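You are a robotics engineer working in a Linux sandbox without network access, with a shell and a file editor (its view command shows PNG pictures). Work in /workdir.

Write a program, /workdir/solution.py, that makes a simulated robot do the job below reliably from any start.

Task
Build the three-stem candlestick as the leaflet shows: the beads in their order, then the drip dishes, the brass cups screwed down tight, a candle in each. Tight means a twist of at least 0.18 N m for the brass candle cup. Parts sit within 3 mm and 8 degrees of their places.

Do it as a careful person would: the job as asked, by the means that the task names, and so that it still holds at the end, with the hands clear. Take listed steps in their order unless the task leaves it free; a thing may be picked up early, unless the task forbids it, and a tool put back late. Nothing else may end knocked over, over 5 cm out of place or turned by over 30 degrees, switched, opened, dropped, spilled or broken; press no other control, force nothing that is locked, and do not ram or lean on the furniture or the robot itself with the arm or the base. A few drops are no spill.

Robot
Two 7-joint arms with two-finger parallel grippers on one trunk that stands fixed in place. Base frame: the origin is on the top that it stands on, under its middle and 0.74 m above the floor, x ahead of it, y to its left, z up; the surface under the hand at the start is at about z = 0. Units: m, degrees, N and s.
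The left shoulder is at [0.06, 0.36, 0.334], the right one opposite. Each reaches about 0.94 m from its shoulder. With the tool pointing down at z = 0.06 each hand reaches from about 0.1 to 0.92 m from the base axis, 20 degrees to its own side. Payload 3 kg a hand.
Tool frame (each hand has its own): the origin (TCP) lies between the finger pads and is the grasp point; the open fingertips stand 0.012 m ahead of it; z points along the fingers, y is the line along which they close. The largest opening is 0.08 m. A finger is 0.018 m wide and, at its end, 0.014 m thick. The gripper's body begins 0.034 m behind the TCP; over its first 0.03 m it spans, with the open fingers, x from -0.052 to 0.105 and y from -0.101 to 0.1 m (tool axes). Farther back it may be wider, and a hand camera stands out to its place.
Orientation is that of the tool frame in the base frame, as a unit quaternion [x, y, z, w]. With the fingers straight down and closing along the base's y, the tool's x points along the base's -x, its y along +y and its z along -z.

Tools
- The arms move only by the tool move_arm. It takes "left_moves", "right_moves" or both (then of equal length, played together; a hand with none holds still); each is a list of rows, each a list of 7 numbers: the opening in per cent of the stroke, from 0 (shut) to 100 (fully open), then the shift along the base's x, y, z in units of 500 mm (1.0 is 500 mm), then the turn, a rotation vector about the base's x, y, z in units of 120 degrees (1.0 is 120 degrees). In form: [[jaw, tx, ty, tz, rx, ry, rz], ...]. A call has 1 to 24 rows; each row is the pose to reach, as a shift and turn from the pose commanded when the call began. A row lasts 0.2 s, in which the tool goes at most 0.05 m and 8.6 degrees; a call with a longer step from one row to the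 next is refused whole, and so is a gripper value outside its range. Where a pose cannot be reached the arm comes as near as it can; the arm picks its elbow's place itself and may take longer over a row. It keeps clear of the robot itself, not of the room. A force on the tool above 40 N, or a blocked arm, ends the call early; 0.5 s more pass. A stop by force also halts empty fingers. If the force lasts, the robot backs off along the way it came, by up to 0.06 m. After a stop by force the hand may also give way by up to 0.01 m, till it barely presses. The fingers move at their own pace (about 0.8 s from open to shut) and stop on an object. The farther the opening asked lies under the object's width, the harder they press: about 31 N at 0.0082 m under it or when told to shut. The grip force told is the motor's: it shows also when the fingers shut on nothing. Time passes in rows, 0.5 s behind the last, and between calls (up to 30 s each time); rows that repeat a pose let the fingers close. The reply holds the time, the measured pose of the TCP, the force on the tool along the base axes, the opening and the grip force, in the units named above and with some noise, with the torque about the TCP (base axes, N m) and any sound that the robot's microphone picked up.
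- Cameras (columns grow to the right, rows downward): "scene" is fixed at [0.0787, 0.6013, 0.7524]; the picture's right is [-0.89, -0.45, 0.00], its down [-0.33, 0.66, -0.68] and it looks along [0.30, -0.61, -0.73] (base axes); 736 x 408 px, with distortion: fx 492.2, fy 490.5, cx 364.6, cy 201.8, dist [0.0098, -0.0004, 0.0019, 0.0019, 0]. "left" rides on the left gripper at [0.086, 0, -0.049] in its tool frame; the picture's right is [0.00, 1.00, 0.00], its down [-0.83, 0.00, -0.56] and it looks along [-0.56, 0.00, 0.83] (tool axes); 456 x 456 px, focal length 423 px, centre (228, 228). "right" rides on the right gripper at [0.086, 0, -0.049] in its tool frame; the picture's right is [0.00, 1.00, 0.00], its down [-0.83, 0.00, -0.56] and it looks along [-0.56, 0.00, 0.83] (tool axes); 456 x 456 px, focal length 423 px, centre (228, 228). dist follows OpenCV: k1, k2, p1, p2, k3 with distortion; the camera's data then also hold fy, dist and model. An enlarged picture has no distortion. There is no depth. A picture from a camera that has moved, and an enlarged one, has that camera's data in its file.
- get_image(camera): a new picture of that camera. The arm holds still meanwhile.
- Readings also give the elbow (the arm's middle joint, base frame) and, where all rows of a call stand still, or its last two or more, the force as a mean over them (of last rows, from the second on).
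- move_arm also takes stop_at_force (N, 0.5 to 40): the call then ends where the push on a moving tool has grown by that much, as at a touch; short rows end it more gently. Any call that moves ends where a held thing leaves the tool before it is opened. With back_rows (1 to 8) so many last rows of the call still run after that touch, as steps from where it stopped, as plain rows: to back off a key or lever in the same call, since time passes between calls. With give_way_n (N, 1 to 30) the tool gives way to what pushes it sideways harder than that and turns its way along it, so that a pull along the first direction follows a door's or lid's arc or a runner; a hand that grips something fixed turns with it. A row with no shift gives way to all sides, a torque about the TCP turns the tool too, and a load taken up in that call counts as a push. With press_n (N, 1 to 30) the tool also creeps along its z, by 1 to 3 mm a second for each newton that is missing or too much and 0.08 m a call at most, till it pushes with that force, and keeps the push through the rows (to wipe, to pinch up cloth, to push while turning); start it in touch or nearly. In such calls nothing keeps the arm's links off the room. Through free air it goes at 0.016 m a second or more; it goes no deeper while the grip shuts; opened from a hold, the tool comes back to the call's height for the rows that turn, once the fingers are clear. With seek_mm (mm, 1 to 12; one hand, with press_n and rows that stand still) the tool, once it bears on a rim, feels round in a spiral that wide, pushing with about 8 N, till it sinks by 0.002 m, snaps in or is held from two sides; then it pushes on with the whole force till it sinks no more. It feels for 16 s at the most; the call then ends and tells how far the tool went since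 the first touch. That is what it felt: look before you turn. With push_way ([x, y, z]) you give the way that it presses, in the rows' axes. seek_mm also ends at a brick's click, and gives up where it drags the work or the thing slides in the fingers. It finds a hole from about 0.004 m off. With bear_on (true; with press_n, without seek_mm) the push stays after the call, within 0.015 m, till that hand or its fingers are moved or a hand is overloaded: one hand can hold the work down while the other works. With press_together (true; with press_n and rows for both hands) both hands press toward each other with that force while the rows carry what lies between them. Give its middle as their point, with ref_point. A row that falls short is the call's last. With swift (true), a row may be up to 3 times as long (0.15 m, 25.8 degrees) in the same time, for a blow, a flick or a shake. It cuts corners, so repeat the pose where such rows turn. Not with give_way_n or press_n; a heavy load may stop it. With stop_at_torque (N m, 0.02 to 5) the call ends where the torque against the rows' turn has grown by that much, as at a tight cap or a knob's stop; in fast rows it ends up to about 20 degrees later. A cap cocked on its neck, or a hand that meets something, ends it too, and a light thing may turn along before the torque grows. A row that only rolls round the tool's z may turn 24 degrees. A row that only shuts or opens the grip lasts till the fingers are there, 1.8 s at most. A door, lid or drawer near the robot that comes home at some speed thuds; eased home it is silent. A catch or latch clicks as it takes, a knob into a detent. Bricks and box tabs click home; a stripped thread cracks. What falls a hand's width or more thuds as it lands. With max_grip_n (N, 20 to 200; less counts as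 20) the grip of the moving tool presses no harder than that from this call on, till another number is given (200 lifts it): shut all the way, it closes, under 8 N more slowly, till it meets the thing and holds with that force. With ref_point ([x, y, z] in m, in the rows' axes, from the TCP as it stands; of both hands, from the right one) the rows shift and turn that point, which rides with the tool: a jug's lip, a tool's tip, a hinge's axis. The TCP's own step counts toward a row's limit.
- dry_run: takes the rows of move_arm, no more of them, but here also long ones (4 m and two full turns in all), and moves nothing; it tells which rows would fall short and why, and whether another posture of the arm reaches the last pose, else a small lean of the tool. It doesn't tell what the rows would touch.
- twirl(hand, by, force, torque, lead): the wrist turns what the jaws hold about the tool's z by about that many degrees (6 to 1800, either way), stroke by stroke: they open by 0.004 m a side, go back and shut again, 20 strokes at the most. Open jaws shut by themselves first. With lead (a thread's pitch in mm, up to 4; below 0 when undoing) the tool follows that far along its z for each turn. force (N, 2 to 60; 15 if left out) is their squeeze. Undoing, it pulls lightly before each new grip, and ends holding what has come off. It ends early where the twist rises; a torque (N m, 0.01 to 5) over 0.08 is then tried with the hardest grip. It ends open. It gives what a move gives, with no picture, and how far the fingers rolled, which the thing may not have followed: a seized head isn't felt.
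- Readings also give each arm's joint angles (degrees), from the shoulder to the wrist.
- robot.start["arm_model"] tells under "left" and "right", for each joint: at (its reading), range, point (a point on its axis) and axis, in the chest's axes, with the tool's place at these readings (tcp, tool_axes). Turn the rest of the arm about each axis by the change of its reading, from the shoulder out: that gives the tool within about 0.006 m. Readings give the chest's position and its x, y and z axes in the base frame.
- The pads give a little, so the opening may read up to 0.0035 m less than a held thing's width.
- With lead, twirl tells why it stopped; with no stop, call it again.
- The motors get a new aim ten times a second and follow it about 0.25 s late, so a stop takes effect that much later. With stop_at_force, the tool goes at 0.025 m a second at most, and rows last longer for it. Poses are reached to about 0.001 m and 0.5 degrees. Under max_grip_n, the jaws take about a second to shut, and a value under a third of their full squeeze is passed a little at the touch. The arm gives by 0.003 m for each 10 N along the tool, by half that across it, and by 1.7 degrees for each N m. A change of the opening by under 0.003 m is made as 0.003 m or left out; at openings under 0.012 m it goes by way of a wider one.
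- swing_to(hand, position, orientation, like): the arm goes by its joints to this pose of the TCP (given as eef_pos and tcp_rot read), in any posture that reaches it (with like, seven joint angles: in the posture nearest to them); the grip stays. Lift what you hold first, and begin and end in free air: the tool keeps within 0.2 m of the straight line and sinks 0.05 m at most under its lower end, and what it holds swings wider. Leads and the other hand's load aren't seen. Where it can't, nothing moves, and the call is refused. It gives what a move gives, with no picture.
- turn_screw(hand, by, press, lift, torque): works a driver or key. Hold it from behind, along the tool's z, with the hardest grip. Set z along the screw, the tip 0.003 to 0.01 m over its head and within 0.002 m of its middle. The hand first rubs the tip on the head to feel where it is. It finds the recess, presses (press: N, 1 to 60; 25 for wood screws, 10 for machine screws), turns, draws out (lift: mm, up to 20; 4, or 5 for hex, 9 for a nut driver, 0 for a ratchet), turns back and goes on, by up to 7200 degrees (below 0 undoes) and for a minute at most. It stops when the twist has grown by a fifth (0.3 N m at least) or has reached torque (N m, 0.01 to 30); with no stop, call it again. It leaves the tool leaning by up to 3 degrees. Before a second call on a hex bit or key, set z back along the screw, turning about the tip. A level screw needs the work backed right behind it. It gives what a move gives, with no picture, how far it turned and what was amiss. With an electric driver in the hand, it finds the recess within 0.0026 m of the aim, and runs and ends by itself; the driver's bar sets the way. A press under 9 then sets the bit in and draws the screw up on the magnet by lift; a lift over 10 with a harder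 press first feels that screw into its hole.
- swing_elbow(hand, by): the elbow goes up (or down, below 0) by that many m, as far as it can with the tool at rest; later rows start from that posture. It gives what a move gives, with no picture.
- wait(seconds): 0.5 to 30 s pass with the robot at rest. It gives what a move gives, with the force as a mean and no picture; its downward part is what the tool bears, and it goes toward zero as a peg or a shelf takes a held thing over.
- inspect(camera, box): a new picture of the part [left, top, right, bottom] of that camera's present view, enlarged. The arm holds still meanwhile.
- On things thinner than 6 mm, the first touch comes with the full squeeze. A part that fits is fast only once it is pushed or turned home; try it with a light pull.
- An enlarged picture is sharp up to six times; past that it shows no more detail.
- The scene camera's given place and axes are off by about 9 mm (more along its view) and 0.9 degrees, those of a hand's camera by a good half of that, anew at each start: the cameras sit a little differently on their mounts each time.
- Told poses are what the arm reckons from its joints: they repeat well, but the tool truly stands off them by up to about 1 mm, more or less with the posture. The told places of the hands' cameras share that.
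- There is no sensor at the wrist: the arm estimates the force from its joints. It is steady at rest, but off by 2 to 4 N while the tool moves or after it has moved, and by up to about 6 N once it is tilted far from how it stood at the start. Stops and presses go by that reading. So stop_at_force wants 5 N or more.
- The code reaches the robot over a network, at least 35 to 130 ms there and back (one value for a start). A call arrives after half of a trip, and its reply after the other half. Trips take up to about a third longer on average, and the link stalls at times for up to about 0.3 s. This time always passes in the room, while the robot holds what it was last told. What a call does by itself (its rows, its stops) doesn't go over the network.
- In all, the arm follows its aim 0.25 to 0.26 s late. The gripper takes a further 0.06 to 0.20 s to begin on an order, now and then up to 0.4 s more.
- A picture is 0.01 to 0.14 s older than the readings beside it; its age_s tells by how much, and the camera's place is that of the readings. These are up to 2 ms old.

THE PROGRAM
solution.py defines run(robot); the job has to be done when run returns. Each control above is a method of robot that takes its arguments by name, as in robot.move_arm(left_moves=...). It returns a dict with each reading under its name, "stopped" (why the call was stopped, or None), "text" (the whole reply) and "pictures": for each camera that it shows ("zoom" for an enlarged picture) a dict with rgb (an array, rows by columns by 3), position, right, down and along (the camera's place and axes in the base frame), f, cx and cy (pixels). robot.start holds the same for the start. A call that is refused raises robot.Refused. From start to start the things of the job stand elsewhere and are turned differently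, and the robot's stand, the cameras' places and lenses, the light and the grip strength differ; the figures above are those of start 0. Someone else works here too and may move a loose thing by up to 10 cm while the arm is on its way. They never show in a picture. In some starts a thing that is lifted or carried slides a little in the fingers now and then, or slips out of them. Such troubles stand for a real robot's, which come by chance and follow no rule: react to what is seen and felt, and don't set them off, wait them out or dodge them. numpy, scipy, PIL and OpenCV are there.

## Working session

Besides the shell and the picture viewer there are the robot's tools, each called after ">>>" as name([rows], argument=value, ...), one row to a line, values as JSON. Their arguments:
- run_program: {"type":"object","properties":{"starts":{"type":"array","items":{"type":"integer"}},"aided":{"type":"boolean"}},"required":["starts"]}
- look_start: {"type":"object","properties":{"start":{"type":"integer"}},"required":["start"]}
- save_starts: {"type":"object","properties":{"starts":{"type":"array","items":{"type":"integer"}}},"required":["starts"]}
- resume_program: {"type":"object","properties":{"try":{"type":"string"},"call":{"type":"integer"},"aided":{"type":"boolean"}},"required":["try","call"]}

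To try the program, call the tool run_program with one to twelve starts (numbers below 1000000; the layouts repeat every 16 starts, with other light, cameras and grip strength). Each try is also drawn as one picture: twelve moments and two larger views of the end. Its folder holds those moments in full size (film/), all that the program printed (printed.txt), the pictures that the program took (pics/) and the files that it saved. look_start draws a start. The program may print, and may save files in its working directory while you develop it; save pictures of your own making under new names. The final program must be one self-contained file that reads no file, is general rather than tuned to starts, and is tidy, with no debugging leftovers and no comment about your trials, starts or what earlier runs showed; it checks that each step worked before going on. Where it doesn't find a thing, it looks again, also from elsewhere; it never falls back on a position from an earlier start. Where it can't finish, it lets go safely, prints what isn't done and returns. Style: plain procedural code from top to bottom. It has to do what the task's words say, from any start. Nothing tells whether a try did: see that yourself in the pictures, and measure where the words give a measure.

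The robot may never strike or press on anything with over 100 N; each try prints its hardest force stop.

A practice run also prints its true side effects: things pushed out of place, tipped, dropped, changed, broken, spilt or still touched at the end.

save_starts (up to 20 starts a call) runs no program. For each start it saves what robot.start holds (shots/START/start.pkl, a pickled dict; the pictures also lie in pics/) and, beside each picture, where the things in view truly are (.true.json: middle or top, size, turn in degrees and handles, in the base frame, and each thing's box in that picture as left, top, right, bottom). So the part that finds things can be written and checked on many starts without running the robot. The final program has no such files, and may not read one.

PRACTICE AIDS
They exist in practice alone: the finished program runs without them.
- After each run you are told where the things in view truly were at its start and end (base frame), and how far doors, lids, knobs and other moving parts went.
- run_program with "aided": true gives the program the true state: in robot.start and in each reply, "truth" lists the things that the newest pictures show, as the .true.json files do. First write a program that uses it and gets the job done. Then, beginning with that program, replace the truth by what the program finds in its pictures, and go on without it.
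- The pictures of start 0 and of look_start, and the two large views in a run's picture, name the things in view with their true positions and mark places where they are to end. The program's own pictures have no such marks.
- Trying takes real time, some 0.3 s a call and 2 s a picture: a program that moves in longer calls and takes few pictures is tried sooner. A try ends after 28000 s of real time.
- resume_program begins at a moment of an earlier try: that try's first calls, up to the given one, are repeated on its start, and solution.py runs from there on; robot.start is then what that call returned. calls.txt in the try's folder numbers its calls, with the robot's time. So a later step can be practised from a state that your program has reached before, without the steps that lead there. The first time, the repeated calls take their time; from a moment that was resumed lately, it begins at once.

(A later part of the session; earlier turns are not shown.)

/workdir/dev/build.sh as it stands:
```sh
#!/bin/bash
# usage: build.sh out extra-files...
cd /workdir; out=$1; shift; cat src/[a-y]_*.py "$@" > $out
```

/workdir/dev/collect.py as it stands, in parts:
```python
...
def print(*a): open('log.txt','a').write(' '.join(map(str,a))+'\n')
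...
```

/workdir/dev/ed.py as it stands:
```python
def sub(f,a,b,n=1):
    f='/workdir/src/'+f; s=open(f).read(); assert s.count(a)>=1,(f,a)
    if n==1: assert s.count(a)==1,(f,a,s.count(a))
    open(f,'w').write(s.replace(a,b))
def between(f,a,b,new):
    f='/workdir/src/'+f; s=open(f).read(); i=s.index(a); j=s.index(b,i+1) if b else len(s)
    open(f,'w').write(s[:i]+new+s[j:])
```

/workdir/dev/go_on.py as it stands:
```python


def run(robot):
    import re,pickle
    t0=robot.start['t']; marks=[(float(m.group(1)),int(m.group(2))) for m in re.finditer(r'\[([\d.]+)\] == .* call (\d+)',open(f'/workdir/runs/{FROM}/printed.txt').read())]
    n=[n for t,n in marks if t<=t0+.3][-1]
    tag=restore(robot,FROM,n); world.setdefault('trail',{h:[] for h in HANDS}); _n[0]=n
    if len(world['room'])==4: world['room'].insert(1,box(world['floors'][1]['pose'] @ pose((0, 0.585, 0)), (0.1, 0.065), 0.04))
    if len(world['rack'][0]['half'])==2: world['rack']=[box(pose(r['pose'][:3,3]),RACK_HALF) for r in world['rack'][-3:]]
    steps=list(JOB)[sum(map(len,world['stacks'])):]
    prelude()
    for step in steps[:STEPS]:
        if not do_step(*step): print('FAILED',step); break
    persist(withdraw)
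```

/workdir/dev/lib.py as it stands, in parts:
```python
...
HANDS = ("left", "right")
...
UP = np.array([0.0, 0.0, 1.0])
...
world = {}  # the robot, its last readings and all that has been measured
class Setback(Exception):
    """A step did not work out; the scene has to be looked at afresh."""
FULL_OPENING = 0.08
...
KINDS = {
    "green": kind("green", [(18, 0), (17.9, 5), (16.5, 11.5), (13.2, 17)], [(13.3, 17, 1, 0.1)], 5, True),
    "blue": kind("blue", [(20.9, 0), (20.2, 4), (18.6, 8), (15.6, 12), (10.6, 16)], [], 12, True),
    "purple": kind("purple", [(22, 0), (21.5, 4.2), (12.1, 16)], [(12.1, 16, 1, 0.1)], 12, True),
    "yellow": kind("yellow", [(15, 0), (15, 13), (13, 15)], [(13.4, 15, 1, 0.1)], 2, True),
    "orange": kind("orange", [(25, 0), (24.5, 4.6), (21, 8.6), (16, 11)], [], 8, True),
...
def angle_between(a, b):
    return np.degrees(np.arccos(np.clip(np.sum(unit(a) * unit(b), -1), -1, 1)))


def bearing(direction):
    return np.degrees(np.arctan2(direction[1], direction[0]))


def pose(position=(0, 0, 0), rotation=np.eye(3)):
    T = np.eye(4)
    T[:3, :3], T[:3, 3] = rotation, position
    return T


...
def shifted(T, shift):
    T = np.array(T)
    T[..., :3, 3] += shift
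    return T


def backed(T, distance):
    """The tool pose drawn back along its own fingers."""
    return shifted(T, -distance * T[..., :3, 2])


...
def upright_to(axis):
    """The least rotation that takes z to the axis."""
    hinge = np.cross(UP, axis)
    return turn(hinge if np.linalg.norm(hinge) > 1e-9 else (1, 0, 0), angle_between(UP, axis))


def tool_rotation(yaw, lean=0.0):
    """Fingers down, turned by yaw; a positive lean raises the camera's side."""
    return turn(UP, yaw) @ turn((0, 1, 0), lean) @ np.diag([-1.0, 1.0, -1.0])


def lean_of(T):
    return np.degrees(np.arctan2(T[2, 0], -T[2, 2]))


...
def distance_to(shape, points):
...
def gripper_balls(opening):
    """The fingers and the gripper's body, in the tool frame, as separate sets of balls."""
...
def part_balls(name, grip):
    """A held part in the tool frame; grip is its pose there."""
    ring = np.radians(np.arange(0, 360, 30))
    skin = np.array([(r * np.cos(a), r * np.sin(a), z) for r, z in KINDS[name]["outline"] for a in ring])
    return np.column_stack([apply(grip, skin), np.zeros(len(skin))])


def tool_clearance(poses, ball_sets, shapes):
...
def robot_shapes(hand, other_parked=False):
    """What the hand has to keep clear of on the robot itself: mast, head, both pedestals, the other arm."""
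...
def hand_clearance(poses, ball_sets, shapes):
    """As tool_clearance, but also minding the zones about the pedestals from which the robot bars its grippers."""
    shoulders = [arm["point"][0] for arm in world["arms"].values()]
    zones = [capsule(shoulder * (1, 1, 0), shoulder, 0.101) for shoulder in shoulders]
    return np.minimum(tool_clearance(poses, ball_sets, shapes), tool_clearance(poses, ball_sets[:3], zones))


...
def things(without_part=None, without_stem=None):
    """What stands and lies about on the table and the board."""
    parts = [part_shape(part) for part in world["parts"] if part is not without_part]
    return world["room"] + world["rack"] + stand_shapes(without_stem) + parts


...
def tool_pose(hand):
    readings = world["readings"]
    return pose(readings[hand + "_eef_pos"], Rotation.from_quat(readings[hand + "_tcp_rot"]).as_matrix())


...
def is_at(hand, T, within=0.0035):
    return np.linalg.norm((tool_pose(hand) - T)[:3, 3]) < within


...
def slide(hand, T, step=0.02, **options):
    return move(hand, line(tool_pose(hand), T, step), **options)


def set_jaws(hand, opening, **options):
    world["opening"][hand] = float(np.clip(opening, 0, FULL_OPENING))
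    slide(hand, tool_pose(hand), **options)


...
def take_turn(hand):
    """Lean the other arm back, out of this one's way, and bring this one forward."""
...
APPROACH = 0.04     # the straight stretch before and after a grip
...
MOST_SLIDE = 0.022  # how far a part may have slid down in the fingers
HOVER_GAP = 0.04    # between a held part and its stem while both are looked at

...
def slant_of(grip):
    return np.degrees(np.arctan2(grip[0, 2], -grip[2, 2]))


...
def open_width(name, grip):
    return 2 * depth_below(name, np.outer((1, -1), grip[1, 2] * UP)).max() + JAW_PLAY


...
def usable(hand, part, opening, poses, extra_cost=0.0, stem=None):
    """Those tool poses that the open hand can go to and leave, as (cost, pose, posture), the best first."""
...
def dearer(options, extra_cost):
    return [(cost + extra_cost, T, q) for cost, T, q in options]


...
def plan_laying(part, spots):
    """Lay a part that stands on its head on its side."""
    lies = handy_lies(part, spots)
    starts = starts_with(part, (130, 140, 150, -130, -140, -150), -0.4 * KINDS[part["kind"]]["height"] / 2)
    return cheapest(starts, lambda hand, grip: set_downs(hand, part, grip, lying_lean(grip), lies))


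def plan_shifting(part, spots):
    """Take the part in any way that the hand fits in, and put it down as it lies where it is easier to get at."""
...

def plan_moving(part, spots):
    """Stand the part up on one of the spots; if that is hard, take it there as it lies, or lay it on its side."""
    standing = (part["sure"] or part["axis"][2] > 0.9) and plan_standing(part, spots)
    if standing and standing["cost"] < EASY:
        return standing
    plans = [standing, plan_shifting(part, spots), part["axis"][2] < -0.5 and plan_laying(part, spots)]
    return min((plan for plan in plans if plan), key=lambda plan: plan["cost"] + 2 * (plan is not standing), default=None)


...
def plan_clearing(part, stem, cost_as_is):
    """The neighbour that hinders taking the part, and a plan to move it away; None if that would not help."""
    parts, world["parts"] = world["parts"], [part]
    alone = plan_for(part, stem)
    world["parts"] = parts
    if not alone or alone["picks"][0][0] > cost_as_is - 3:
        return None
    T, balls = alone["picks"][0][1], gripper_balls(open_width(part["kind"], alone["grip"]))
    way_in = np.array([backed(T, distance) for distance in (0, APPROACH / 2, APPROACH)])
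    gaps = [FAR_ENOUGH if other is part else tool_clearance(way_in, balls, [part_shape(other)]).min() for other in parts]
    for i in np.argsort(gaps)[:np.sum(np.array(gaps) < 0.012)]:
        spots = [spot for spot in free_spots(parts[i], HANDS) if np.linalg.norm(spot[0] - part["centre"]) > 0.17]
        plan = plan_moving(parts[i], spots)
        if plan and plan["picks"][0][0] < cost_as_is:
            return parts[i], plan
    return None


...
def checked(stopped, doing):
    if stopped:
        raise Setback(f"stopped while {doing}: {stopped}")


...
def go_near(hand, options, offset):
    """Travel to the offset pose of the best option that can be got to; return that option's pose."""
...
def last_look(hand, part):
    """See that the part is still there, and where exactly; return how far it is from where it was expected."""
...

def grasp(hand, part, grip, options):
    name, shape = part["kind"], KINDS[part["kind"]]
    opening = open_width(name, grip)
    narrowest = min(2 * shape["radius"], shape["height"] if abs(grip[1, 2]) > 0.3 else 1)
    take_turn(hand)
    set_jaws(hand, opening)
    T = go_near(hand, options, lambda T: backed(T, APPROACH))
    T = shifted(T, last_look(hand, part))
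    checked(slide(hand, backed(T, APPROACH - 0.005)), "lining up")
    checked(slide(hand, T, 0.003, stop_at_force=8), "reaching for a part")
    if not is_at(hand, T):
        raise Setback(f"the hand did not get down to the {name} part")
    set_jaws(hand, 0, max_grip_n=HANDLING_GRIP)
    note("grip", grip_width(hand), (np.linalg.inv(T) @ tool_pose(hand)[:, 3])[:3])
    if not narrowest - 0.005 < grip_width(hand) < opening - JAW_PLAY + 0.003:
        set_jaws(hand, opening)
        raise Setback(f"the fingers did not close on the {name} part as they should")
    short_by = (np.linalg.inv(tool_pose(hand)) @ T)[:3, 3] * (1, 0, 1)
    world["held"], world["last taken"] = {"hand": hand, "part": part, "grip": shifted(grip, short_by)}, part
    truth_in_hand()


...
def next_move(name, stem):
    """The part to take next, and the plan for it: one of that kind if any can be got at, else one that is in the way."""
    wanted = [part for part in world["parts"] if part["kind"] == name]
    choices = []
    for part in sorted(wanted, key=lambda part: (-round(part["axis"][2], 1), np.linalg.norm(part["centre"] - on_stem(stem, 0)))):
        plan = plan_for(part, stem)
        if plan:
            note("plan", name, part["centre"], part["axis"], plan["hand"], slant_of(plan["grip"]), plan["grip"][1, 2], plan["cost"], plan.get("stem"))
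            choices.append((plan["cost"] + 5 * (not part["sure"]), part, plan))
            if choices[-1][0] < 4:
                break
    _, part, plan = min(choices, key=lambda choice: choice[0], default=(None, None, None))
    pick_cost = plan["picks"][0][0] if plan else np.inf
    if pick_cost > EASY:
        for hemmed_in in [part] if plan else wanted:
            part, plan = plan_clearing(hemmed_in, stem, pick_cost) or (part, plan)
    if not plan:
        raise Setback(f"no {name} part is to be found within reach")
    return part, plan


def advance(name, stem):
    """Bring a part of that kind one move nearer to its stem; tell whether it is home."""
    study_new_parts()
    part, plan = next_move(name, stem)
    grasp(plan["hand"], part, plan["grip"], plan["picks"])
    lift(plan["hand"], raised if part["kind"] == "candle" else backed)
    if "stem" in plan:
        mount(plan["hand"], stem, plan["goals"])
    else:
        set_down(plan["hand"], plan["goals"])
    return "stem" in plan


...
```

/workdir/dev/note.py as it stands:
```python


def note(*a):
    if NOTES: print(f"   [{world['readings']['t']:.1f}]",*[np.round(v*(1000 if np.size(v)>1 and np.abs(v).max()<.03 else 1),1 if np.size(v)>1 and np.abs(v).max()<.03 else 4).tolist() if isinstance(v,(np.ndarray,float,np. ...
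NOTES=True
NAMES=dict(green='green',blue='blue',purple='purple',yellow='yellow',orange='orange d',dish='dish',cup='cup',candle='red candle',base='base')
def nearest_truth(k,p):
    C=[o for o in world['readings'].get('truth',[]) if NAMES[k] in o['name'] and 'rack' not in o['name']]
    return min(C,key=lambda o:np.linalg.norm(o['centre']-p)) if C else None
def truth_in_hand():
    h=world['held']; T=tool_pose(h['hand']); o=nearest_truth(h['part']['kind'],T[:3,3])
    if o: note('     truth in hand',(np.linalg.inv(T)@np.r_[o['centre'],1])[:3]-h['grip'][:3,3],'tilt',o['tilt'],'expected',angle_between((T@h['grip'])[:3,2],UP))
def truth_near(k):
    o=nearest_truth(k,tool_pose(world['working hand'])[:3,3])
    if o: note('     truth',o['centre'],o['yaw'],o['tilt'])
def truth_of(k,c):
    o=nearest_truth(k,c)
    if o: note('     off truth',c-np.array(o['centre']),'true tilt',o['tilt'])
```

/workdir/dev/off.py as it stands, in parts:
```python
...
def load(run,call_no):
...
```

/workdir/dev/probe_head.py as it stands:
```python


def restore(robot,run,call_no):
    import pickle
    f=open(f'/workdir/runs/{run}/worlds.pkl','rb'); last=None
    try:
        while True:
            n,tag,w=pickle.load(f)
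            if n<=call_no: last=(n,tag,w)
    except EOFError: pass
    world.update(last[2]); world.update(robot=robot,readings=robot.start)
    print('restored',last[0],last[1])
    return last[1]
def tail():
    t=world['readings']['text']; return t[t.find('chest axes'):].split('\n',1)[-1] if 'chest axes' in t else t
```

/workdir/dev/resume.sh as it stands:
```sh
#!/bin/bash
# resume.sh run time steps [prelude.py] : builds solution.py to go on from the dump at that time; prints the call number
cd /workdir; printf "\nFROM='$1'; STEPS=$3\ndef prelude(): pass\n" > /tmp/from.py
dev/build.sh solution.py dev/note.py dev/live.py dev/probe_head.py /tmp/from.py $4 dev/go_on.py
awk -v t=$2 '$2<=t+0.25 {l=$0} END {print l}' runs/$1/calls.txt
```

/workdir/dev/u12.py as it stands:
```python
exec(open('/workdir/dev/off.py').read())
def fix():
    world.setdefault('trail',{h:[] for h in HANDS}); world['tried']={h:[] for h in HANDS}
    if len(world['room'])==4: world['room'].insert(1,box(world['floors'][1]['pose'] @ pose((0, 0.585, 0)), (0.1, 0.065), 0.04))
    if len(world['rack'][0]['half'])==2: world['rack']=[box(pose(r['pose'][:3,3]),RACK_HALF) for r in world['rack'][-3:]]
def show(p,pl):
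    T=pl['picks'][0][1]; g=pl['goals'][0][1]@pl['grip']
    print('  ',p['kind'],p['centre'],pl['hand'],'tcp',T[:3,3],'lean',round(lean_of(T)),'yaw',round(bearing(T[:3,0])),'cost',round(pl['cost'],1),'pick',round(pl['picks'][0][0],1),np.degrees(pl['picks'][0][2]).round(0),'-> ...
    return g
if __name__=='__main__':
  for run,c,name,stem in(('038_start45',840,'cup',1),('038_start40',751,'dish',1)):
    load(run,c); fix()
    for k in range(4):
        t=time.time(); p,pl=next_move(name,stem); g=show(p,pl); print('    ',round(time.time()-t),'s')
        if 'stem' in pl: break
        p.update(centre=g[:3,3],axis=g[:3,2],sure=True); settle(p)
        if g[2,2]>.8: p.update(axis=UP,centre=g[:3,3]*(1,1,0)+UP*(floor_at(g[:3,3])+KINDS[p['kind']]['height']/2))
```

```bash
cd /workdir && python3 - <<'E'
exec(open('dev/ed.py').read())
sub('j_plan.py',"HOVER_GAP = 0.04 ","DRAG = 0.06         # how far a dish is drawn out of a corner\nHOVER_GAP = 0.04 ")
sub('j_plan.py','''def plan_moving(part, spots):''','''def plan_dragging(part):
    """Hook one finger into a dish, and draw it out of its corner toward the other finger."""
    hooks = [pose(part["centre"] + 0.002 * UP, tool_rotation(yaw, lean)) for yaw in range(0, 360, 5) for lean in range(-20, 21, 10)]
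    hooks, pulls = np.array(hooks * 2), np.array([side * T[:3, 1] for side in (1, -1) for T in hooks])
    poses = shifted(backed(hooks, 0.012), (FULL_OPENING / 2 + 0.007) * pulls)
    resting = np.tile(pose(part["centre"], upright_to(part["axis"])), (len(poses), 1, 1))
    shapes = robot_shapes("left", other_parked=True) + things(part)
    costs = 3 + angle_between(hooks[:, :3, 2], -part["axis"]) / 20
    costs += 30 * (0.12 - np.min([distance_to(shape, part["centre"] + DRAG * pulls) for shape in shapes], 0).clip(max=0.12))
    free = np.full(len(poses), True)
    for way in DRAG * np.linspace(0.3, 1.3, 4)[:, None, None] * pulls:
        free &= hand_clearance(shifted(poses, way), gripper_balls(FULL_OPENING), shapes + world["floors"]) > 0
        free &= tool_clearance(shifted(resting, way), [part_balls("dish", np.eye(4))], shapes + world["floors"]) > -0.003
    options = {hand: usable(hand, part, FULL_OPENING, poses[free], costs[free]) for hand in HANDS}
    return min(({"cost": best[0][0], "hand": hand, "picks": dearer(best, -3)} for hand, best in options.items() if best),
               key=lambda plan: plan["cost"], default=None)


def plan_moving(part, spots):''')
sub('j_plan.py','''    plans = [standing, plan_shifting(part, spots), part["axis"][2] < -0.5 and plan_laying(part, spots)]
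''','''    plans = [standing, plan_shifting(part, spots), part["axis"][2] < -0.5 and plan_laying(part, spots),
             part["kind"] == "dish" and part["axis"][2] > 0.9 and plan_dragging(part)]
''')
sub('j_plan.py','''    if not alone or alone["picks"][0][0] > cost_as_is - 3:
        return None
    T, balls = alone["picks"][0][1], gripper_balls(open_width(part["kind"], alone["grip"]))
''','''    if not alone or alone["picks"][0][0] > cost_as_is - 3:
        return None
    T, balls = alone["picks"][0][1], gripper_balls(open_width(part["kind"], alone["grip"]) if "grip" in alone else FULL_OPENING)
''')
between('k_act.py','def grasp(','    set_jaws(hand, 0, max_grip_n','''def reach_for(hand, part, opening, options):
    """Bring the open hand down to the part by one of the options; return the tool's pose."""
    take_turn(hand)
    set_jaws(hand, opening)
    T = go_near(hand, options, lambda T: backed(T, APPROACH))
    T = shifted(T, last_look(hand, part))
    checked(slide(hand, backed(T, APPROACH - 0.005)), "lining up")
    checked(slide(hand, T, 0.003, stop_at_force=8), "reaching for a part")
    if not is_at(hand, T):
        raise Setback(f"the hand did not get down to the {part['kind']} part")
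    return T


def drag(hand, part, options):
    T, slack = reach_for(hand, part, FULL_OPENING, options), 0.015
    pull = T[:3, 1] * np.sign(T[:3, 1] @ (T[:3, 3] - part["centre"]))
    slide(hand, shifted(T, (DRAG + slack) * pull), 0.004, stop_at_force=8)
    part["centre"] = part["centre"] + max((tool_pose(hand) - T)[:3, 3] @ pull - slack, 0) * pull
    checked(slide(hand, shifted(backed(tool_pose(hand), APPROACH), -slack * pull), 0.01), "drawing back")


def grasp(hand, part, grip, options):
    name, shape = part["kind"], KINDS[part["kind"]]
    opening = open_width(name, grip)
    narrowest = min(2 * shape["radius"], shape["height"] if abs(grip[1, 2]) > 0.3 else 1)
    T = reach_for(hand, part, opening, options)
''')
sub('l_job.py','''    grasp(plan["hand"], part, plan["grip"], plan["picks"])
''','''    if "grip" not in plan:
        drag(plan["hand"], part, plan["picks"])
        return False
    grasp(plan["hand"], part, plan["grip"], plan["picks"])
''')
sub('l_job.py','''plan["hand"], slant_of(plan["grip"]), plan["grip"][1, 2], plan["cost"]''','''plan["hand"], slant_of(plan["grip"]) if "grip" in plan else "drag", plan.get("grip", np.eye(4))[1, 2], plan["cost"]''')
E
dev/build.sh dev/lib.py dev/note.py
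cat > dev/u13.py <<'E'
exec(open('/workdir/dev/u12.py').read().split("if __name__")[0])
load('038_start40',751); fix()
t=time.time(); p,pl=next_move('dish',1); print(time.time()-t, pl['cost'],pl['hand'],'grip' in pl)
for c,T,q in pl['picks'][:8]:
    print(round(c,2),T[:3,3],round(lean_of(T)),round(bearing(T[:3,0])),np.degrees(q).round(),hand_clearance(T[None],gripper_balls(.08),things(p)),tool_clearance(T[None],gripper_balls(.08),world['floors']))
E
python3 dev/u13.py; dev/resume.sh 038_start40 1021.0 1
```

```text
4.815316438674927 5.246725899759572 left False
2.25 [ 0.19  -0.259  0.026] -10 5 [  66.   38.   10.  106.    6.   38. -105.] [0.013] [0.009]
2.32 [ 0.194 -0.259  0.026] -10 0 [  66.   39.   10.  105.    6.   40. -110.] [0.017] [0.01]
2.71 [ 0.186 -0.26   0.026] -10 10 [  66.   38.   10.  107.    6.   37. -100.] [0.009] [0.009]
2.74 [ 0.192 -0.259  0.025] -20 5 [  60.   40.   14.  103.   15.   43. -115.] [0.014] [0.009]
2.83 [ 0.196 -0.259  0.025] -20 0 [  61.   41.   13.  101.   14.   46. -119.] [0.016] [0.01]
2.97 [ 0.188 -0.259  0.025] -20 10 [  60.   40.   15.  105.   16.   40. -111.] [0.011] [0.009]
3.61 [ 0.184 -0.26   0.025] -20 15 [  60.   39.   15.  107.   17.   37. -107.] [0.008] [0.008]
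3.79 [ 0.192 -0.259  0.026] 0 0 [ 73.  37.   5. 108.  -5.  36. -99.] [0.008] [0.01]
751 1021.1 s inspect
```

>>> resume_program(try="038_start40", call=751, aided=true)

```text
start 40: the program ran to its end; ended at 1143 s after 85 calls; force stops 0; side effects: none; picture: runs/039_start40/film.png
truly, at the start (base frame, m): green barrel bead middle [0.452, 0.087, 0.029], turned -143.0 degrees; blue round bead middle [0.442, -0.355, 0.028], turned -86.0 degrees; drip dish middle [0.193, -0.306, 0.011], turned -180.0 degrees; purple spindle bead middle [0.49, -0.151, 0.028], turned -69.0 degrees; yellow drum bead middle [0.361, -0.398, 0.027], turned 47.0 degrees; orange disc bead middle [0.375, 0.12, 0.023], turned -90.0 degrees; drip dish middle [0.242, -0.149, 0.02], turned 140.0 degrees; green barrel bead middle [0.522, -0.23, 0.019], turned -87.0 degrees; blue round bead middle [0.48, -0.043, 0.028], turned -72.0 degrees; drip dish middle [0.27, -0.24, 0.02], turned -90.0 degrees; red candle middle [0.28, -0.325, 0.053], turned -90.0 degrees; red candle middle [0.28, -0.375, 0.053], turned -90.0 degrees; red candle middle [0.28, -0.425, 0.053], turned -90.0 degrees; brass candle cup middle [0.224, 0.01, 0.026], turned -93.0 degrees; brass candle cup middle [0.231, 0.095, 0.026], turned -118.0 degrees; brass candle cup middle [0.335, 0.219, 0.014], turned 140.0 degrees
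truly, at the end (base frame, m): green barrel bead middle [0.385, -0.24, 0.059], turned 108.0 degrees; blue round bead middle [0.384, -0.24, 0.092], turned -66.0 degrees; drip dish middle [0.385, -0.149, 0.134], turned -64.0 degrees; purple spindle bead middle [0.385, -0.149, 0.058], turned 29.0 degrees; yellow drum bead middle [0.385, -0.15, 0.089], turned 74.0 degrees; orange disc bead middle [0.385, -0.149, 0.115], turned -10.0 degrees; drip dish middle [0.386, -0.06, 0.116], turned 159.0 degrees; green barrel bead middle [0.385, -0.06, 0.059], turned -77.0 degrees; blue round bead middle [0.385, -0.059, 0.092], turned -129.0 degrees; drip dish middle [0.385, -0.241, 0.116], turned 150.0 degrees; red candle middle [0.28, -0.325, 0.053], turned -90.0 degrees; red candle middle [0.28, -0.375, 0.053], turned -90.0 degrees; red candle middle [0.28, -0.425, 0.053], turned -90.0 degrees; brass candle cup middle [0.225, 0.008, 0.026], turned -68.0 degrees; brass candle cup middle [0.232, 0.092, 0.026], turned -67.0 degrees; brass candle cup middle [0.335, 0.219, 0.014], turned 140.0 degrees
8, -0.425, 0.053] -90.0 0
   [1027.2] NEWPOS 752 brass candle cup [0.225, 0.008, 0.026] -68.0 88
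   [1027.2] NEWPOS 752 brass candle cup [0.232, 0.092, 0.026] -67.0 90
   [1027.2] NEWPOS 752 brass candle cup [0.335, 0.219, 0.014] 140.0 90
   [1031.0] dry run 
   [1032.1] last look dish [0.1, -0.6, -0.0] 0.4771 0.6807
   [1032.1]      off truth [-0.5, -0.9, 1.1] true tilt 14
   [1040.6] NEWPOS 762 drip dish [0.188, -0.248, 0.011] -176.0 11
   [1042.2] == advance dish 1 call 763
   [1044.7]      off truth [-0.2, -0.5, 0.0] true tilt 0
   [1044.7] study left dish [0.1878, -0.2475, 0.008] [0.0, 0.0, 1.0] 0.9221 False
   [1049.9]      off truth [-0.0, -0.3, 0.0] true tilt 0
   [1049.9] study left dish [0.188, -0.2473, 0.008] [0.0, 0.0, 1.0] 0.8631 True
   [1049.9] plan dish [0.188, -0.2473, 0.008] [0.0, 0.0, 1.0] left 20.0 0.0 2.8566 None
   [1060.0] dry run 
   [1061.1] last look dish [-0.1, 0.6, -0.0] 0.461 1.0877
   [1061.1]      off truth [-0.1, 0.3, -0.0] true tilt 0
   [1066.6] grip 0.0528 [-0.1, 0.4, 0.2]
   [1066.6]      truth in hand [-0.1, 0.4, -0.0] tilt 0 expected 0.3797
   [1074.8] dry run 
   [1074.8]      truth in hand [0.0, 0.1, 0.0] tilt 0 expected 0.1087
   [1080.5] set down stopped in row 16 (left hand): the force on the tool changed by as much as was asked; the commanded pose now lies on the row's line, as far along as the tool got [1.0, -0.4, -0.0]
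   [1081.5] NEWPOS 792 drip dish [0.413, 0.07, 0.02] -154.0 0
   [1082.9] == advance dish 1 call 793
   [1096.7]      off truth [-0.8, 0.2, 0.0] true tilt 0
   [1096.7] study right dish [0.4122, 0.0702, 0.02] [0.0, 0.0, 1.0] 0.943 False
   [1101.6]      off truth [-0.4, -0.1, 0.0] true tilt 0
   [1101.6] study right dish [0.4126, 0.0699, 0.02] [0.0, 0.0, 1.0] 0.8719 True
   [1101.6] plan dish [0.4126, 0.0699, 0.02] [0.0, 0.0, 1.0] right 0.0 0.0 0.3673 1
   [1110.5] dry run 
   [1111.7] last look dish [0.2, -0.1, -0.0] 0.0537 1.0586
   [1111.7]      off truth [-0.2, -0.2, -0.0] true tilt 0
   [1117.3] grip 0.0531 [0.2, -0.5, -0.3]
   [1117.3]      truth in hand [-0.3, 0.4, -0.0] tilt 0 expected 0.486
   [1124.3] dry run 
   [1125.5] crown 1 tip [-0.8, -0.3, -0.0] 0.9137
   [1125.5]      truth in hand [0.1, -0.5, -0.3] tilt 0 expected 0.1146
   [1130.2] sink 0.0004 None [-0.3, -0.3, 0.3]
   [1130.2] put on dish [-0.8, -0.3, 13.6] 0.014
   [1130.2]      truth [0.385, -0.149, 0.135] -64.0 1
   [1138.8] seated dish [-0.6, 0.4, 0.3] 0.3281 0.9093
   [1138.8]      off truth [-0.8, 0.0, 0.3] true tilt 0
```

```bash
cd /workdir; dev/resume.sh 038_start45 1474.9 4
```

```text
837 1475.0 s get_image
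```

```bash
cd /workdir && grep -n "==" runs/038_start45/printed.txt | tail -8; sed -n 832,842p runs/038_start45/calls.txt
```

```text
294:   [933.5] == advance dish 1 call 628
313:   [989.0] == advance cup 0 call 668
324:   [1056.3] == advance cup 0 call 696
341:   [1111.3] == advance cup 0 call 726
372:   [1276.0] == advance cup 2 call 773
383:   [1307.8] == advance cup 2 call 793
414:   [1474.9] == advance cup 1 call 840
418:   [1494.6] == recover cup 1 call 846
832 1471.2 s wait
833 1471.3 s get_image
834 1471.5 s inspect
835 1473.8 s swing_to
836 1474.9 s wait
837 1475.0 s get_image
838 1475.2 s inspect
839 1486.6 s move_arm
840 1490.3 s move_arm
841 1491.8 s move_arm
842 1493.7 s move_arm
```

>>> resume_program(try="038_start45", call=838, aided=true)

```text
start 45: the program ran to its end; ended at 2053 s after 277 calls; force stops 0; side effects: none; picture: runs/040_start45/film.png
truly, at the start (base frame, m): green barrel bead middle [0.4, 0.27, 0.029], turned -90.0 degrees; blue round bead middle [0.296, -0.183, 0.028], turned 147.0 degrees; drip dish middle [0.22, 0.09, 0.02], turned -90.0 degrees; purple spindle bead middle [0.325, 0.19, 0.028], turned -90.0 degrees; yellow drum bead middle [0.475, -0.278, 0.015], turned -91.0 degrees; orange disc bead middle [0.325, 0.27, 0.023], turned -90.0 degrees; drip dish middle [0.158, 0.006, 0.017], turned 106.0 degrees; green barrel bead middle [0.417, -0.045, 0.029], turned 64.0 degrees; blue round bead middle [0.421, 0.092, 0.028], turned -64.0 degrees; drip dish middle [0.131, -0.147, 0.008], turned 140.0 degrees; red candle middle [0.23, -0.175, 0.053], turned -90.0 degrees; red candle middle [0.23, -0.225, 0.053], turned -90.0 degrees; red candle middle [0.23, -0.275, 0.053], turned -90.0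 degrees; brass candle cup middle [0.087, 0.114, 0.014], turned 3.0 degrees; brass candle cup middle [0.044, 0.248, 0.014], turned 168.0 degrees; brass candle cup middle [0.271, 0.267, 0.026], turned -160.0 degrees
truly, at the end (base frame, m): green barrel bead middle [0.333, 0.09, 0.059], turned 151.0 degrees; blue round bead middle [0.334, -0.09, 0.092], turned -123.0 degrees; drip dish middle [0.334, 0.09, 0.116], turned -60.0 degrees; purple spindle bead middle [0.333, 0.0, 0.058], turned 151.0 degrees; yellow drum bead middle [0.333, -0.001, 0.089], turned -19.0 degrees; orange disc bead middle [0.333, 0.0, 0.115], turned 120.0 degrees; drip dish middle [0.405, 0.023, 0.02], turned 22.0 degrees; green barrel bead middle [0.334, -0.09, 0.059], turned 94.0 degrees; blue round bead middle [0.334, 0.09, 0.092], turned 156.0 degrees; drip dish middle [0.334, -0.091, 0.116], turned 90.0 degrees; red candle middle [0.334, -0.091, 0.169], turned -71.0 degrees; red candle middle [0.334, 0.089, 0.169], turned -111.0 degrees; red candle middle [0.333, -0.001, 0.188], turned -90.0 degrees; brass candle cup middle [0.334, -0.091, 0.131], turned 46.0 degrees; brass candle cup middle [0.334, -0.001, 0.15], turned 58.0 degrees; brass candle cup middle [0.334, 0.089, 0.131], turned -15.0 degrees
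942.7]      truth in hand [0.6, 0.2, -0.0] tilt 0 expected 0.4862
   [1948.0] dry run 
   [1949.3] crown 0 cup [-1.1, 0.7, 0.0] 0.6347
   [1949.3]      truth in hand [-0.0, 0.6, -0.3] tilt 0 expected 0.162
   [1955.5] sink 0.0057 stopped in row 20 (left hand): the force on the tool changed by as much as was asked; the commanded pose now lies on the row's line, as far along as the tool got [-2.1, 1.1, 0.0]
   [1955.5] put on candle [-0.7, 0.2, 20.3] 0.02
   [1955.5]      truth [0.334, -0.091, 0.169] -71.0 0
   [1964.8] seated candle [-1.4, 0.5, -0.1] 0.132 0.47
   [1964.8]      off truth [-1.3, -0.4, -0.1] true tilt 0
   [1964.8] == advance candle 2 call 1055
   [1964.8] plan candle [0.229, -0.225, 0.053] [0.0, 0.0, 1.0] left 0.0 0.0 0.1488 2
   [1974.5] dry run 
   [1975.7] last look candle [0.0, -0.5, 0.0] 0.2573 0.4171
   [1975.7]      off truth [-1.0, -0.5, 0.0] true tilt 0
   [1981.5] grip 0.0192 [-0.4, -0.4, -0.1]
   [1981.5]      truth in hand [0.5, 0.5, 0.0] tilt 0 expected 0.1621
   [1989.0] dry run 
   [1990.3] crown 2 cup [-0.2, 0.7, 0.0] 0.6081
   [1990.3]      truth in hand [0.2, -0.1, 0.3] tilt 0 expected 0.1146
   [1996.2] sink 0.006 stopped in row 19 (left hand): the force on the tool changed by as much as was asked; the commanded pose now lies on the row's line, as far along as the tool got [-0.7, -1.4, -0.2]
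   [1996.2] put on candle [-0.1, 0.1, 20.0] 0.02
   [1996.2]      truth [0.333, 0.089, 0.169] -111.0 0
   [2005.2] seated candle [0.0, 1.0, 0.4] 0.1859 0.4634
   [2005.2]      off truth [-1.0, 0.2, 0.4] true tilt 0
   [2005.2] == advance candle 1 call 1085
   [2005.2] plan candle [0.2293, -0.2748, 0.053] [0.0, 0.0, 1.0] left 0.0 0.0 0.076 1
   [2015.5] dry run 
   [2016.8] last look candle [-0.3, -0.5, 0.0] 0.0927 0.4989
   [2016.8]      off truth [-1.0, -0.3, 0.0] true tilt 0
   [2022.6] grip 0.0192 [0.5, 0.4, -0.2]
   [2022.6]      truth in hand [0.7, 0.4, 0.0] tilt 0 expected 0.1146
   [2029.0] dry run 
   [2030.3] crown 1 cup [-0.8, 0.8, 0.0] 0.6109
   [2030.3]      truth in hand [0.9, 0.2, -0.3] tilt 0 expected 0.3241
   [2036.4] sink 0.0062 stopped in row 20 (left hand): the force on the tool changed by as much as was asked; the commanded pose now lies on the row's line, as far along as the tool got [0.8, -0.5, 0.2]
   [2036.4] put on candle [-0.2, 0.1, 19.8] 0.02
   [2036.4]      truth [0.333, -0.001, 0.188] -90.0 0
   [2045.5] seated candle [-0.7, 1.5, 0.7] 0.0921 0.4643
   [2045.5]      off truth [-0.2, 0.7, -0.3] true tilt 0
```

View /workdir/runs/040_start45/film.png

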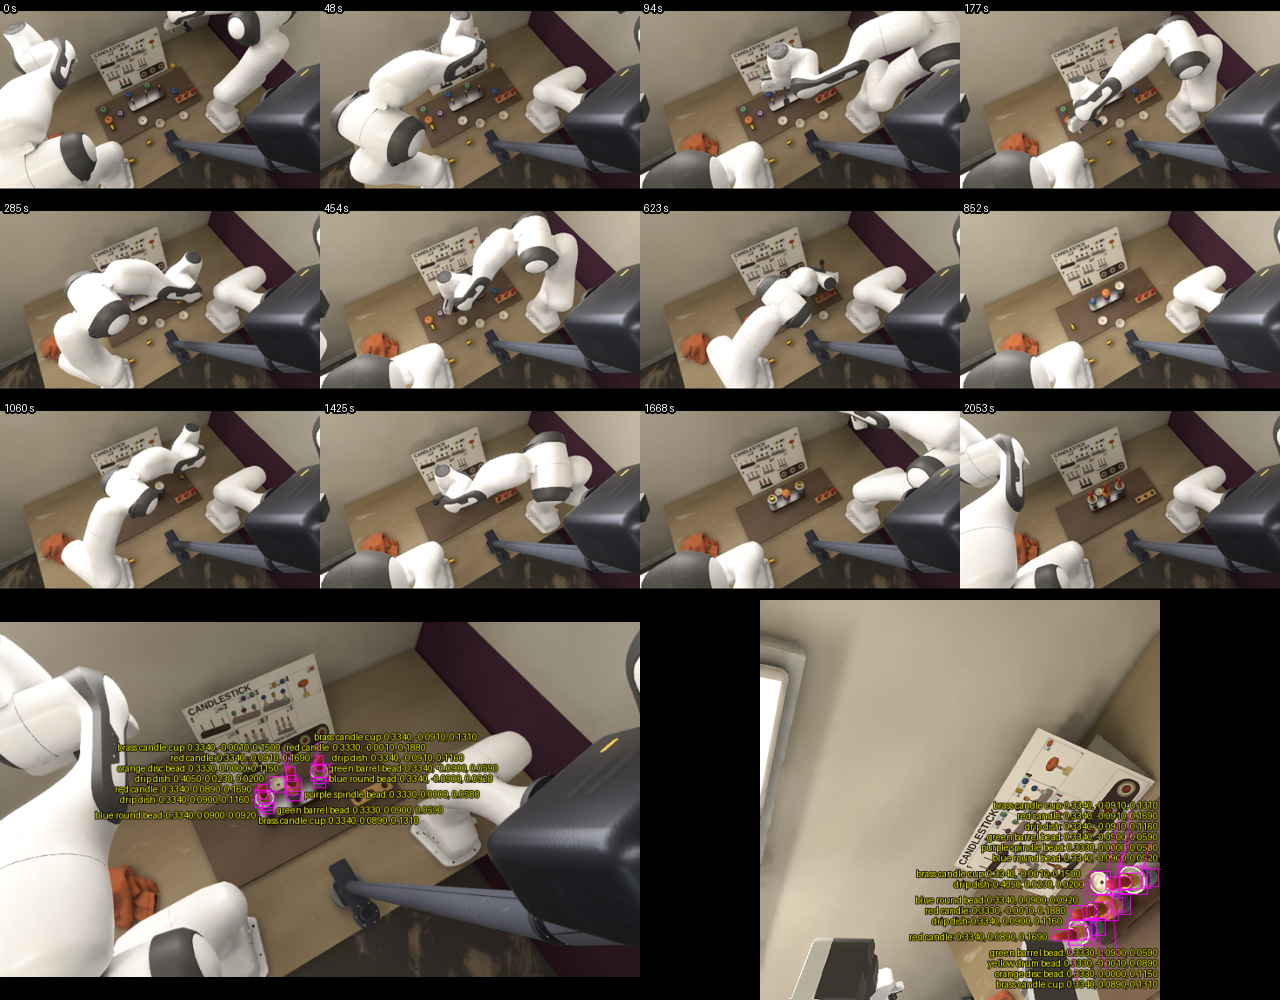

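```bash
cd /workdir && sed -n 275,313p runs/038_start45/printed.txt | cut -c1-200; grep -v NEWPOS runs/040_start45/printed.txt | head -70 | cut -c1-200
```

```text
   [877.5] dry run 
   [878.8] crown 2 tip [-0.5, 1.2, -0.0] 0.8139
   [878.8]      truth in hand [-0.6, -0.1, -0.3] tilt 1 expected 0.4132
   [883.9] sink 0.0002 None [0.8, 0.3, -0.4]
   [883.9] put on dish [0.0, 0.2, 13.8] 0.014
   [883.9]      truth [0.335, 0.091, 0.116] -60.0 0
   [893.0] seated dish [-1.0, 0.4, 0.4] 0.0878 0.7451
   [893.0]      off truth [0.1, -1.3, 0.4] true tilt 0
   [893.0] == advance dish 1 call 603
   [893.0] plan dish [0.1574, 0.0049, 0.0167] [-0.5593, 0.0063, 0.8289] left -42.0 0.0 2.7113 None
   [911.0] dry run 
   [912.3] last look dish [-0.4, 1.2, 0.0] 0.408 0.2768
   [912.3]      off truth [-0.9, 0.2, -0.3] true tilt 34
   [918.2] grip 0.0531 [0.3, 0.4, -0.0]
   [918.2]      truth in hand [0.8, -0.6, -0.4] tilt 34 expected 34.4618
   [927.5] dry run 
   [927.5]      truth in hand [0.6, 0.1, -0.3] tilt 6 expected 6.8999
   [930.8] set down stopped in row 4 (left hand): the force on the tool changed by as much as was asked; the commanded pose now lies on the row's line, as far along as the tool got [9.6, 4.0, 15.0]
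   [932.0] NEWPOS 627 drip dish [0.393, 0.224, 0.02] 150.0 0
   [933.5] == advance dish 1 call 628
   [947.8]      off truth [-0.6, -0.2, 0.0] true tilt 0
   [947.8] study right dish [0.3924, 0.2238, 0.02] [0.0, 0.0, 1.0] 0.9336 False
   [953.6]      off truth [-0.4, -0.4, 0.0] true tilt 0
   [953.6] study right dish [0.3926, 0.2236, 0.02] [0.0, 0.0, 1.0] 0.8803 True
   [953.6] plan dish [0.3926, 0.2236, 0.02] [0.0, 0.0, 1.0] right 0.0 0.0 0.3042 1
   [958.5] dry run 
   [959.8] last look dish [-0.2, -0.3, 0.0] 0.1419 1.0099
   [959.8]      off truth [-0.6, -0.7, 0.0] true tilt 0
   [965.5] grip 0.0528 [-0.0, -0.4, 0.2]
   [965.5]      truth in hand [0.6, -0.3, -0.0] tilt 0 expected 0.2562
   [973.5] dry run 
   [974.7] crown 1 tip [-0.0, 1.2, -0.0] 0.8854
   [974.7]      truth in hand [0.7, 0.1, -0.4] tilt 0 expected 0.2563
   [979.9] sink 0.0001 None [4.0, -0.8, 0.5]
   [979.9] put on dish [-0.2, -0.2, 13.9] 0.014
   [979.9]      truth [0.334, 0.001, 0.134] 0.0 0
   [989.0] seated dish [-0.9, 0.8, 0.2] 0.4066 0.626
   [989.0]      off truth [-0.3, -0.8, 0.2] true tilt 0
   [989.0] == advance cup 0 call 668
restored 840 ('advance', 'cup', 1)
   [1476.1] == advance cup 1 call 840
   [1476.1] plan cup [0.0428, 0.2476, 0.0134] [-0.1758, -0.9844, -0.0] right 62.0 0.0022 4.3999 None
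   [1494.0] dry run right hand would fall short: row 2, 3, 4, 5 (row 2: the arm would meet the robot's body; short by 0.009 m and 0.0 degrees; another posture of the arm reaches the last pose)
cup for stem 2: the right arm found no way
   [1494.0] == recover cup 1 call 846
   [1506.5] crown 0 cup [-0.8, 0.1, 0.0] 0.7042
   [1506.5] crown 2 cup [-0.2, 0.3, 0.0] 0.7623
   [1524.4] == advance cup 1 call 869
   [1524.4] plan cup [0.0428, 0.2476, 0.0134] [-0.1758, -0.9844, -0.0] right 62.0 0.0022 8.43 None
   [1559.8] dry run right hand would fall short: row 1, 2, 3, 4 (row 1: the arm would meet the robot's body; short by 0.009 m and 0.0 degrees; another posture of the arm reaches the last pose)
cup for stem 2: the right arm found no way
   [1559.8] == recover cup 1 call 876
   [1572.0] crown 0 cup [0.2, -0.3, 0.0] 0.705
   [1572.0] crown 2 cup [0.1, -0.1, 0.0] 0.7547
   [1636.7] == advance cup 1 call 926
   [1636.7] plan cup [0.0428, 0.2476, 0.0134] [-0.1758, -0.9844, -0.0] right 62.0 0.0022 12.4036 None
   [1680.0] dry run 
   [1681.3] last look cup [-0.0, 0.6, 0.0] 1.7361 0.7497
   [1681.3]      off truth [-1.2, 0.2, -0.6] true tilt 90
   [1687.1] grip 0.0273 [-0.1, -0.2, 0.0]
   [1687.1]      truth in hand [-0.2, -0.0, -0.6] tilt 90 expected 89.9195
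   [1699.2] dry run 
   [1699.2]      truth in hand [-0.6, -0.4, -0.4] tilt 90 expected 90.2392
   [1704.9] set down None [0.7, 0.1, -0.3]
   [1707.4] == advance cup 1 call 949
   [1710.3] end 0.5449 0.12150000035762787 0.33799999952316284
   [1710.3]      off truth [-0.5, -1.1, -0.6] true tilt 90
   [1710.3] study right cup [0.3025, 0.2589, 0.0254] [0.9999, -0.0101, 0.0] 0.7687 False
   [1720.8] end 0.5426 0.12630000710487366 0.4000000059604645
   [1720.8] end -0.5691 0.7505000233650208 0.045499999076128006
   [1720.8]      off truth [-0.2, -0.6, -0.6] true tilt 90
   [1720.8] study right cup [0.3028, 0.2594, 0.0254] [0.9995, -0.0327, 0.0] 0.6857 True
   [1720.8] plan cup [0.3028, 0.2594, 0.0254] [0.9995, -0.0327, 0.0] right -42.0 0.0 0.8282 None
   [1728.5] dry run 
   [1729.8] last look cup [-0.1, 0.9, -0.0] 0.5857 0.3359
   [1729.8]      off truth [-0.3, 0.3, -0.6] true tilt 90
   [1735.6] grip 0.0276 [0.2, -0.1, 0.4]
   [1735.6]      truth in hand [0.2, -0.2, -0.6] tilt 90 expected 90.05
   [1745.7] dry run 
   [1745.7]      truth in hand [0.4, -0.3, -0.1] tilt 2 expected 2.0983
   [1751.7] set down stopped in row 16 (right hand): the force on the tool changed by as much as was asked; the commanded pose now lies on the row's line, as far along as the tool got [-0.2, 0.1, -0.7
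   [1754.1] == advance cup 1 call 978
   [1769.1] end 0.8384 0.06689999997615814 0.5435000061988831
   [1769.1]      off truth [-1.5, -1.0, 0.0] true tilt 0
   [1769.1] study left cup [0.3815, -0.261, 0.029] [0.0, 0.0, 1.0] 0.7042 False
   [1775.1] end 0.83 0.08309999853372574 0.4936000108718872
   [1775.1] end 0.8256 0.06849999725818634 0.41600000858306885
   [1775.1]      off truth [-1.2, -1.0, 0.0] true tilt 0
   [1775.1] study left cup [0.3818, -0.261, 0.029] [0.0, 0.0, 1.0] 0.6638 True
   [1775.1] plan cup [0.3818, -0.261, 0.029] [0.0, 0.0, 1.0] left 0.0 0.0 2.0389 1
   [1780.3] dry run 
   [1781.6] last look cup [-0.1, 0.1, 0.0] 0.3656 0.6635
   [1781.6]      off truth [-1.3, -0.8, 0.0] true tilt 0
   [1787.4] grip 0.0276 [0.2, -0.2, -0.9]
   [1787.4]      truth in hand [-0.3, 0.3, 0.0] tilt 0 expected 0.0
   [1793.2] dry run 
   [1794.5] crown 1 tip [0.3, -0.2, -0.0] 0.7212
   [1794.5]      truth in hand [0.5, 0.1, -0.5] tilt 0 expected 0.0
   [1799.1] sink 0.0057 stopped in row 12 (left hand): the force on the tool changed by as much as was asked; the commanded pose now lies on the row's line, as far along as the tool got [-0.9, 0.4, 0.
   [1799.1] put on cup [-0.5, -0.8, 2.3] 0.008
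   [1799.1]      truth [0.334, -0.001, 0.155] 57.0 0
   [1866.5] twirl [0.3337, -0.001, 0.1616] fingers rolled: 900.0
strokes: 6
   [1866.5]      truth [0.334, -0.001, 0.151] 75.0 0
   [1915.6] twirl [0.3336, -0.0009, 0.1606] fingers rolled: 374.0
strokes: 5
stopped: the twist at the wrist rose to the torque asked for
   [1915.6]      truth [0.334, -0.001, 0.15] 58.0 0
   [1921.5] crown 0 cup [1.5, -0.7, 0.0] 0.7128
```

```bash
cd /workdir && sed -n 313,420p runs/038_start45/printed.txt | cut -c1-190 | grep -v "off truth\|end \|dry run"
```

```text
   [989.0] == advance cup 0 call 668
   [989.0] plan cup [0.0869, 0.1132, 0.0134] [-0.0554, 0.9985, -0.0] left 78.0 -0.0206 2.1798 None
   [1026.4] last look cup [-0.8, -0.5, 0.0] 0.6005 0.651
   [1032.3] grip 0.0273 [-0.3, -0.2, -0.3]
   [1032.3]      truth in hand [0.2, 0.1, -0.7] tilt 90 expected 89.7772
   [1048.2]      truth in hand [0.4, 0.1, -0.8] tilt 90 expected 90.0619
   [1053.8] set down None [0.9, 0.0, 0.3]
   [1054.8] NEWPOS 695 brass candle cup [0.364, -0.279, 0.026] -131.0 90
   [1056.3] == advance cup 0 call 696
   [1059.1] study left cup [0.3637, -0.2793, 0.0254] [0.7509, -0.6604, -0.0] 0.7145 False
   [1066.5] study left cup [0.3637, -0.28, 0.0254] [0.7694, -0.6387, 0.0] 0.6878 True
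   [1066.5] plan cup [0.3637, -0.28, 0.0254] [0.7694, -0.6387, 0.0] right -42.0 0.0 1.4815 None
   [1087.0] last look cup [0.8, 0.6, -0.0] 0.7916 0.3248
   [1092.8] grip 0.0276 [0.4, -0.1, -0.3]
   [1092.8]      truth in hand [1.3, 0.8, 0.5] tilt 89 expected 89.911
   [1103.1]      truth in hand [1.5, -0.4, -0.1] tilt 1 expected 2.0146
   [1108.8] set down stopped in row 15 (right hand): the force on the tool changed by as much as was asked; the commanded pose now lies on the row's line, as far along as the tool got [1.0, 
   [1111.3] == advance cup 0 call 726
   [1125.7] study left cup [0.3628, -0.2804, 0.029] [0.0, 0.0, 1.0] 0.6577 False
   [1131.8] study left cup [0.3629, -0.2805, 0.029] [0.0, 0.0, 1.0] 0.6479 True
   [1131.8] plan cup [0.3629, -0.2805, 0.029] [0.0, 0.0, 1.0] left 0.0 0.0 2.0316 0
   [1140.9] last look cup [-0.1, 0.3, -0.0] 0.5 0.6547
   [1146.9] grip 0.0279 [-1.0, 1.4, -0.1]
   [1146.9]      truth in hand [0.3, 0.3, -0.0] tilt 0 expected 0.1146
   [1152.9] crown 0 tip [-0.2, 0.3, -0.0] 0.7165
   [1152.9]      truth in hand [-0.5, 0.0, 0.2] tilt 0 expected 0.1621
   [1157.5] sink 0.0051 stopped in row 13 (left hand): the force on the tool changed by as much as was asked; the commanded pose now lies on the row's line, as far along as the tool got [3.2
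   [1157.5] put on cup [-0.7, -0.3, 2.9] 0.008
   [1157.5]      truth [0.335, -0.09, 0.136] 69.0 0
   [1226.3] twirl [0.3341, -0.0908, 0.1445] fingers rolled: 970.0
strokes: 6
   [1226.3]      truth [0.335, -0.09, 0.132] 25.0 0
   [1264.1] twirl [0.3338, -0.0902, 0.1432] fingers rolled: 312.0
strokes: 4
stopped: the twist at the wrist rose to the torque asked for
   [1264.1]      truth [0.334, -0.09, 0.131] 48.0 0
   [1270.5] crown 2 tip [-0.9, -1.2, -0.0] 0.9023
   [1270.5] crown 1 tip [-0.5, -0.8, 0.0] 0.6855
   [1276.0] seated cup [0.2, 0.3, 0.3] 0.0181 0.4993
   [1276.0] == advance cup 2 call 773
   [1276.0] plan cup [0.2708, 0.2666, 0.0254] [0.9975, 0.0706, -0.0] left -42.0 0.0 0.7874 None
   [1285.2] last look cup [0.0, -3.3, -0.0] 0.5986 0.2963
   [1291.0] grip 0.0276 [-0.6, 0.4, -0.0]
   [1291.0]      truth in hand [0.3, 0.3, -0.6] tilt 90 expected 90.0541
   [1299.7]      truth in hand [-0.5, 0.1, -0.5] tilt 2 expected 2.0273
   [1305.3] set down None [0.3, -0.2, 0.0]
   [1306.4] NEWPOS 792 brass candle cup [0.364, 0.28, 0.029] 11.0 0
   [1307.8] == advance cup 2 call 793
   [1322.3] study right cup [0.3627, 0.2799, 0.029] [0.0, 0.0, 1.0] 0.7008 False
   [1328.3] study right cup [0.3634, 0.2795, 0.029] [0.0, 0.0, 1.0] 0.6326 True
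   [1328.3] plan cup [0.3634, 0.2795, 0.029] [0.0, 0.0, 1.0] right 0.0 0.0 2.0313 2
   [1335.5] last look cup [-0.8, 0.1, 0.0] 1.0315 0.6972
   [1341.3] grip 0.0276 [0.2, 0.2, -0.4]
   [1341.3]      truth in hand [0.4, 0.2, 0.0] tilt 0 expected 0.3242
   [1347.3] crown 2 tip [0.3, 0.7, -0.0] 0.8438
   [1347.3]      truth in hand [1.1, 0.0, 0.3] tilt 1 expected 0.3623
   [1352.1] sink 0.005 stopped in row 13 (right hand): the force on the tool changed by as much as was asked; the commanded pose now lies on the row's line, as far along as the tool got [0.8
   [1352.1] put on cup [0.3, -0.5, 3.0] 0.008
   [1352.1]      truth [0.335, 0.09, 0.136] 0.0 0
   [1424.2] twirl [0.3348, 0.0891, 0.1429] fingers rolled: 980.0
strokes: 6
   [1424.2]      truth [0.335, 0.09, 0.132] -55.0 0
   [1463.0] twirl [0.3347, 0.0895, 0.1424] fingers rolled: 312.0
strokes: 4
stopped: the twist at the wrist rose to the torque asked for
   [1463.0]      truth [0.334, 0.09, 0.131] -17.0 0
   [1469.3] crown 0 cup [-0.8, 0.5, 0.0] 0.6996
   [1469.3] crown 1 tip [-1.0, 0.6, 0.0] 0.8114
   [1474.9] seated cup [0.4, 0.4, 0.2] 0.0181 0.6809
   [1474.9] == advance cup 1 call 840
   [1474.9] plan cup [0.0428, 0.2476, 0.0134] [-0.1758, -0.9844, -0.0] right 62.0 0.0022 5.8296 None
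cup for stem 2: the right arm found no way
   [1494.6] == recover cup 1 call 846
Traceback (most recent call last):
```

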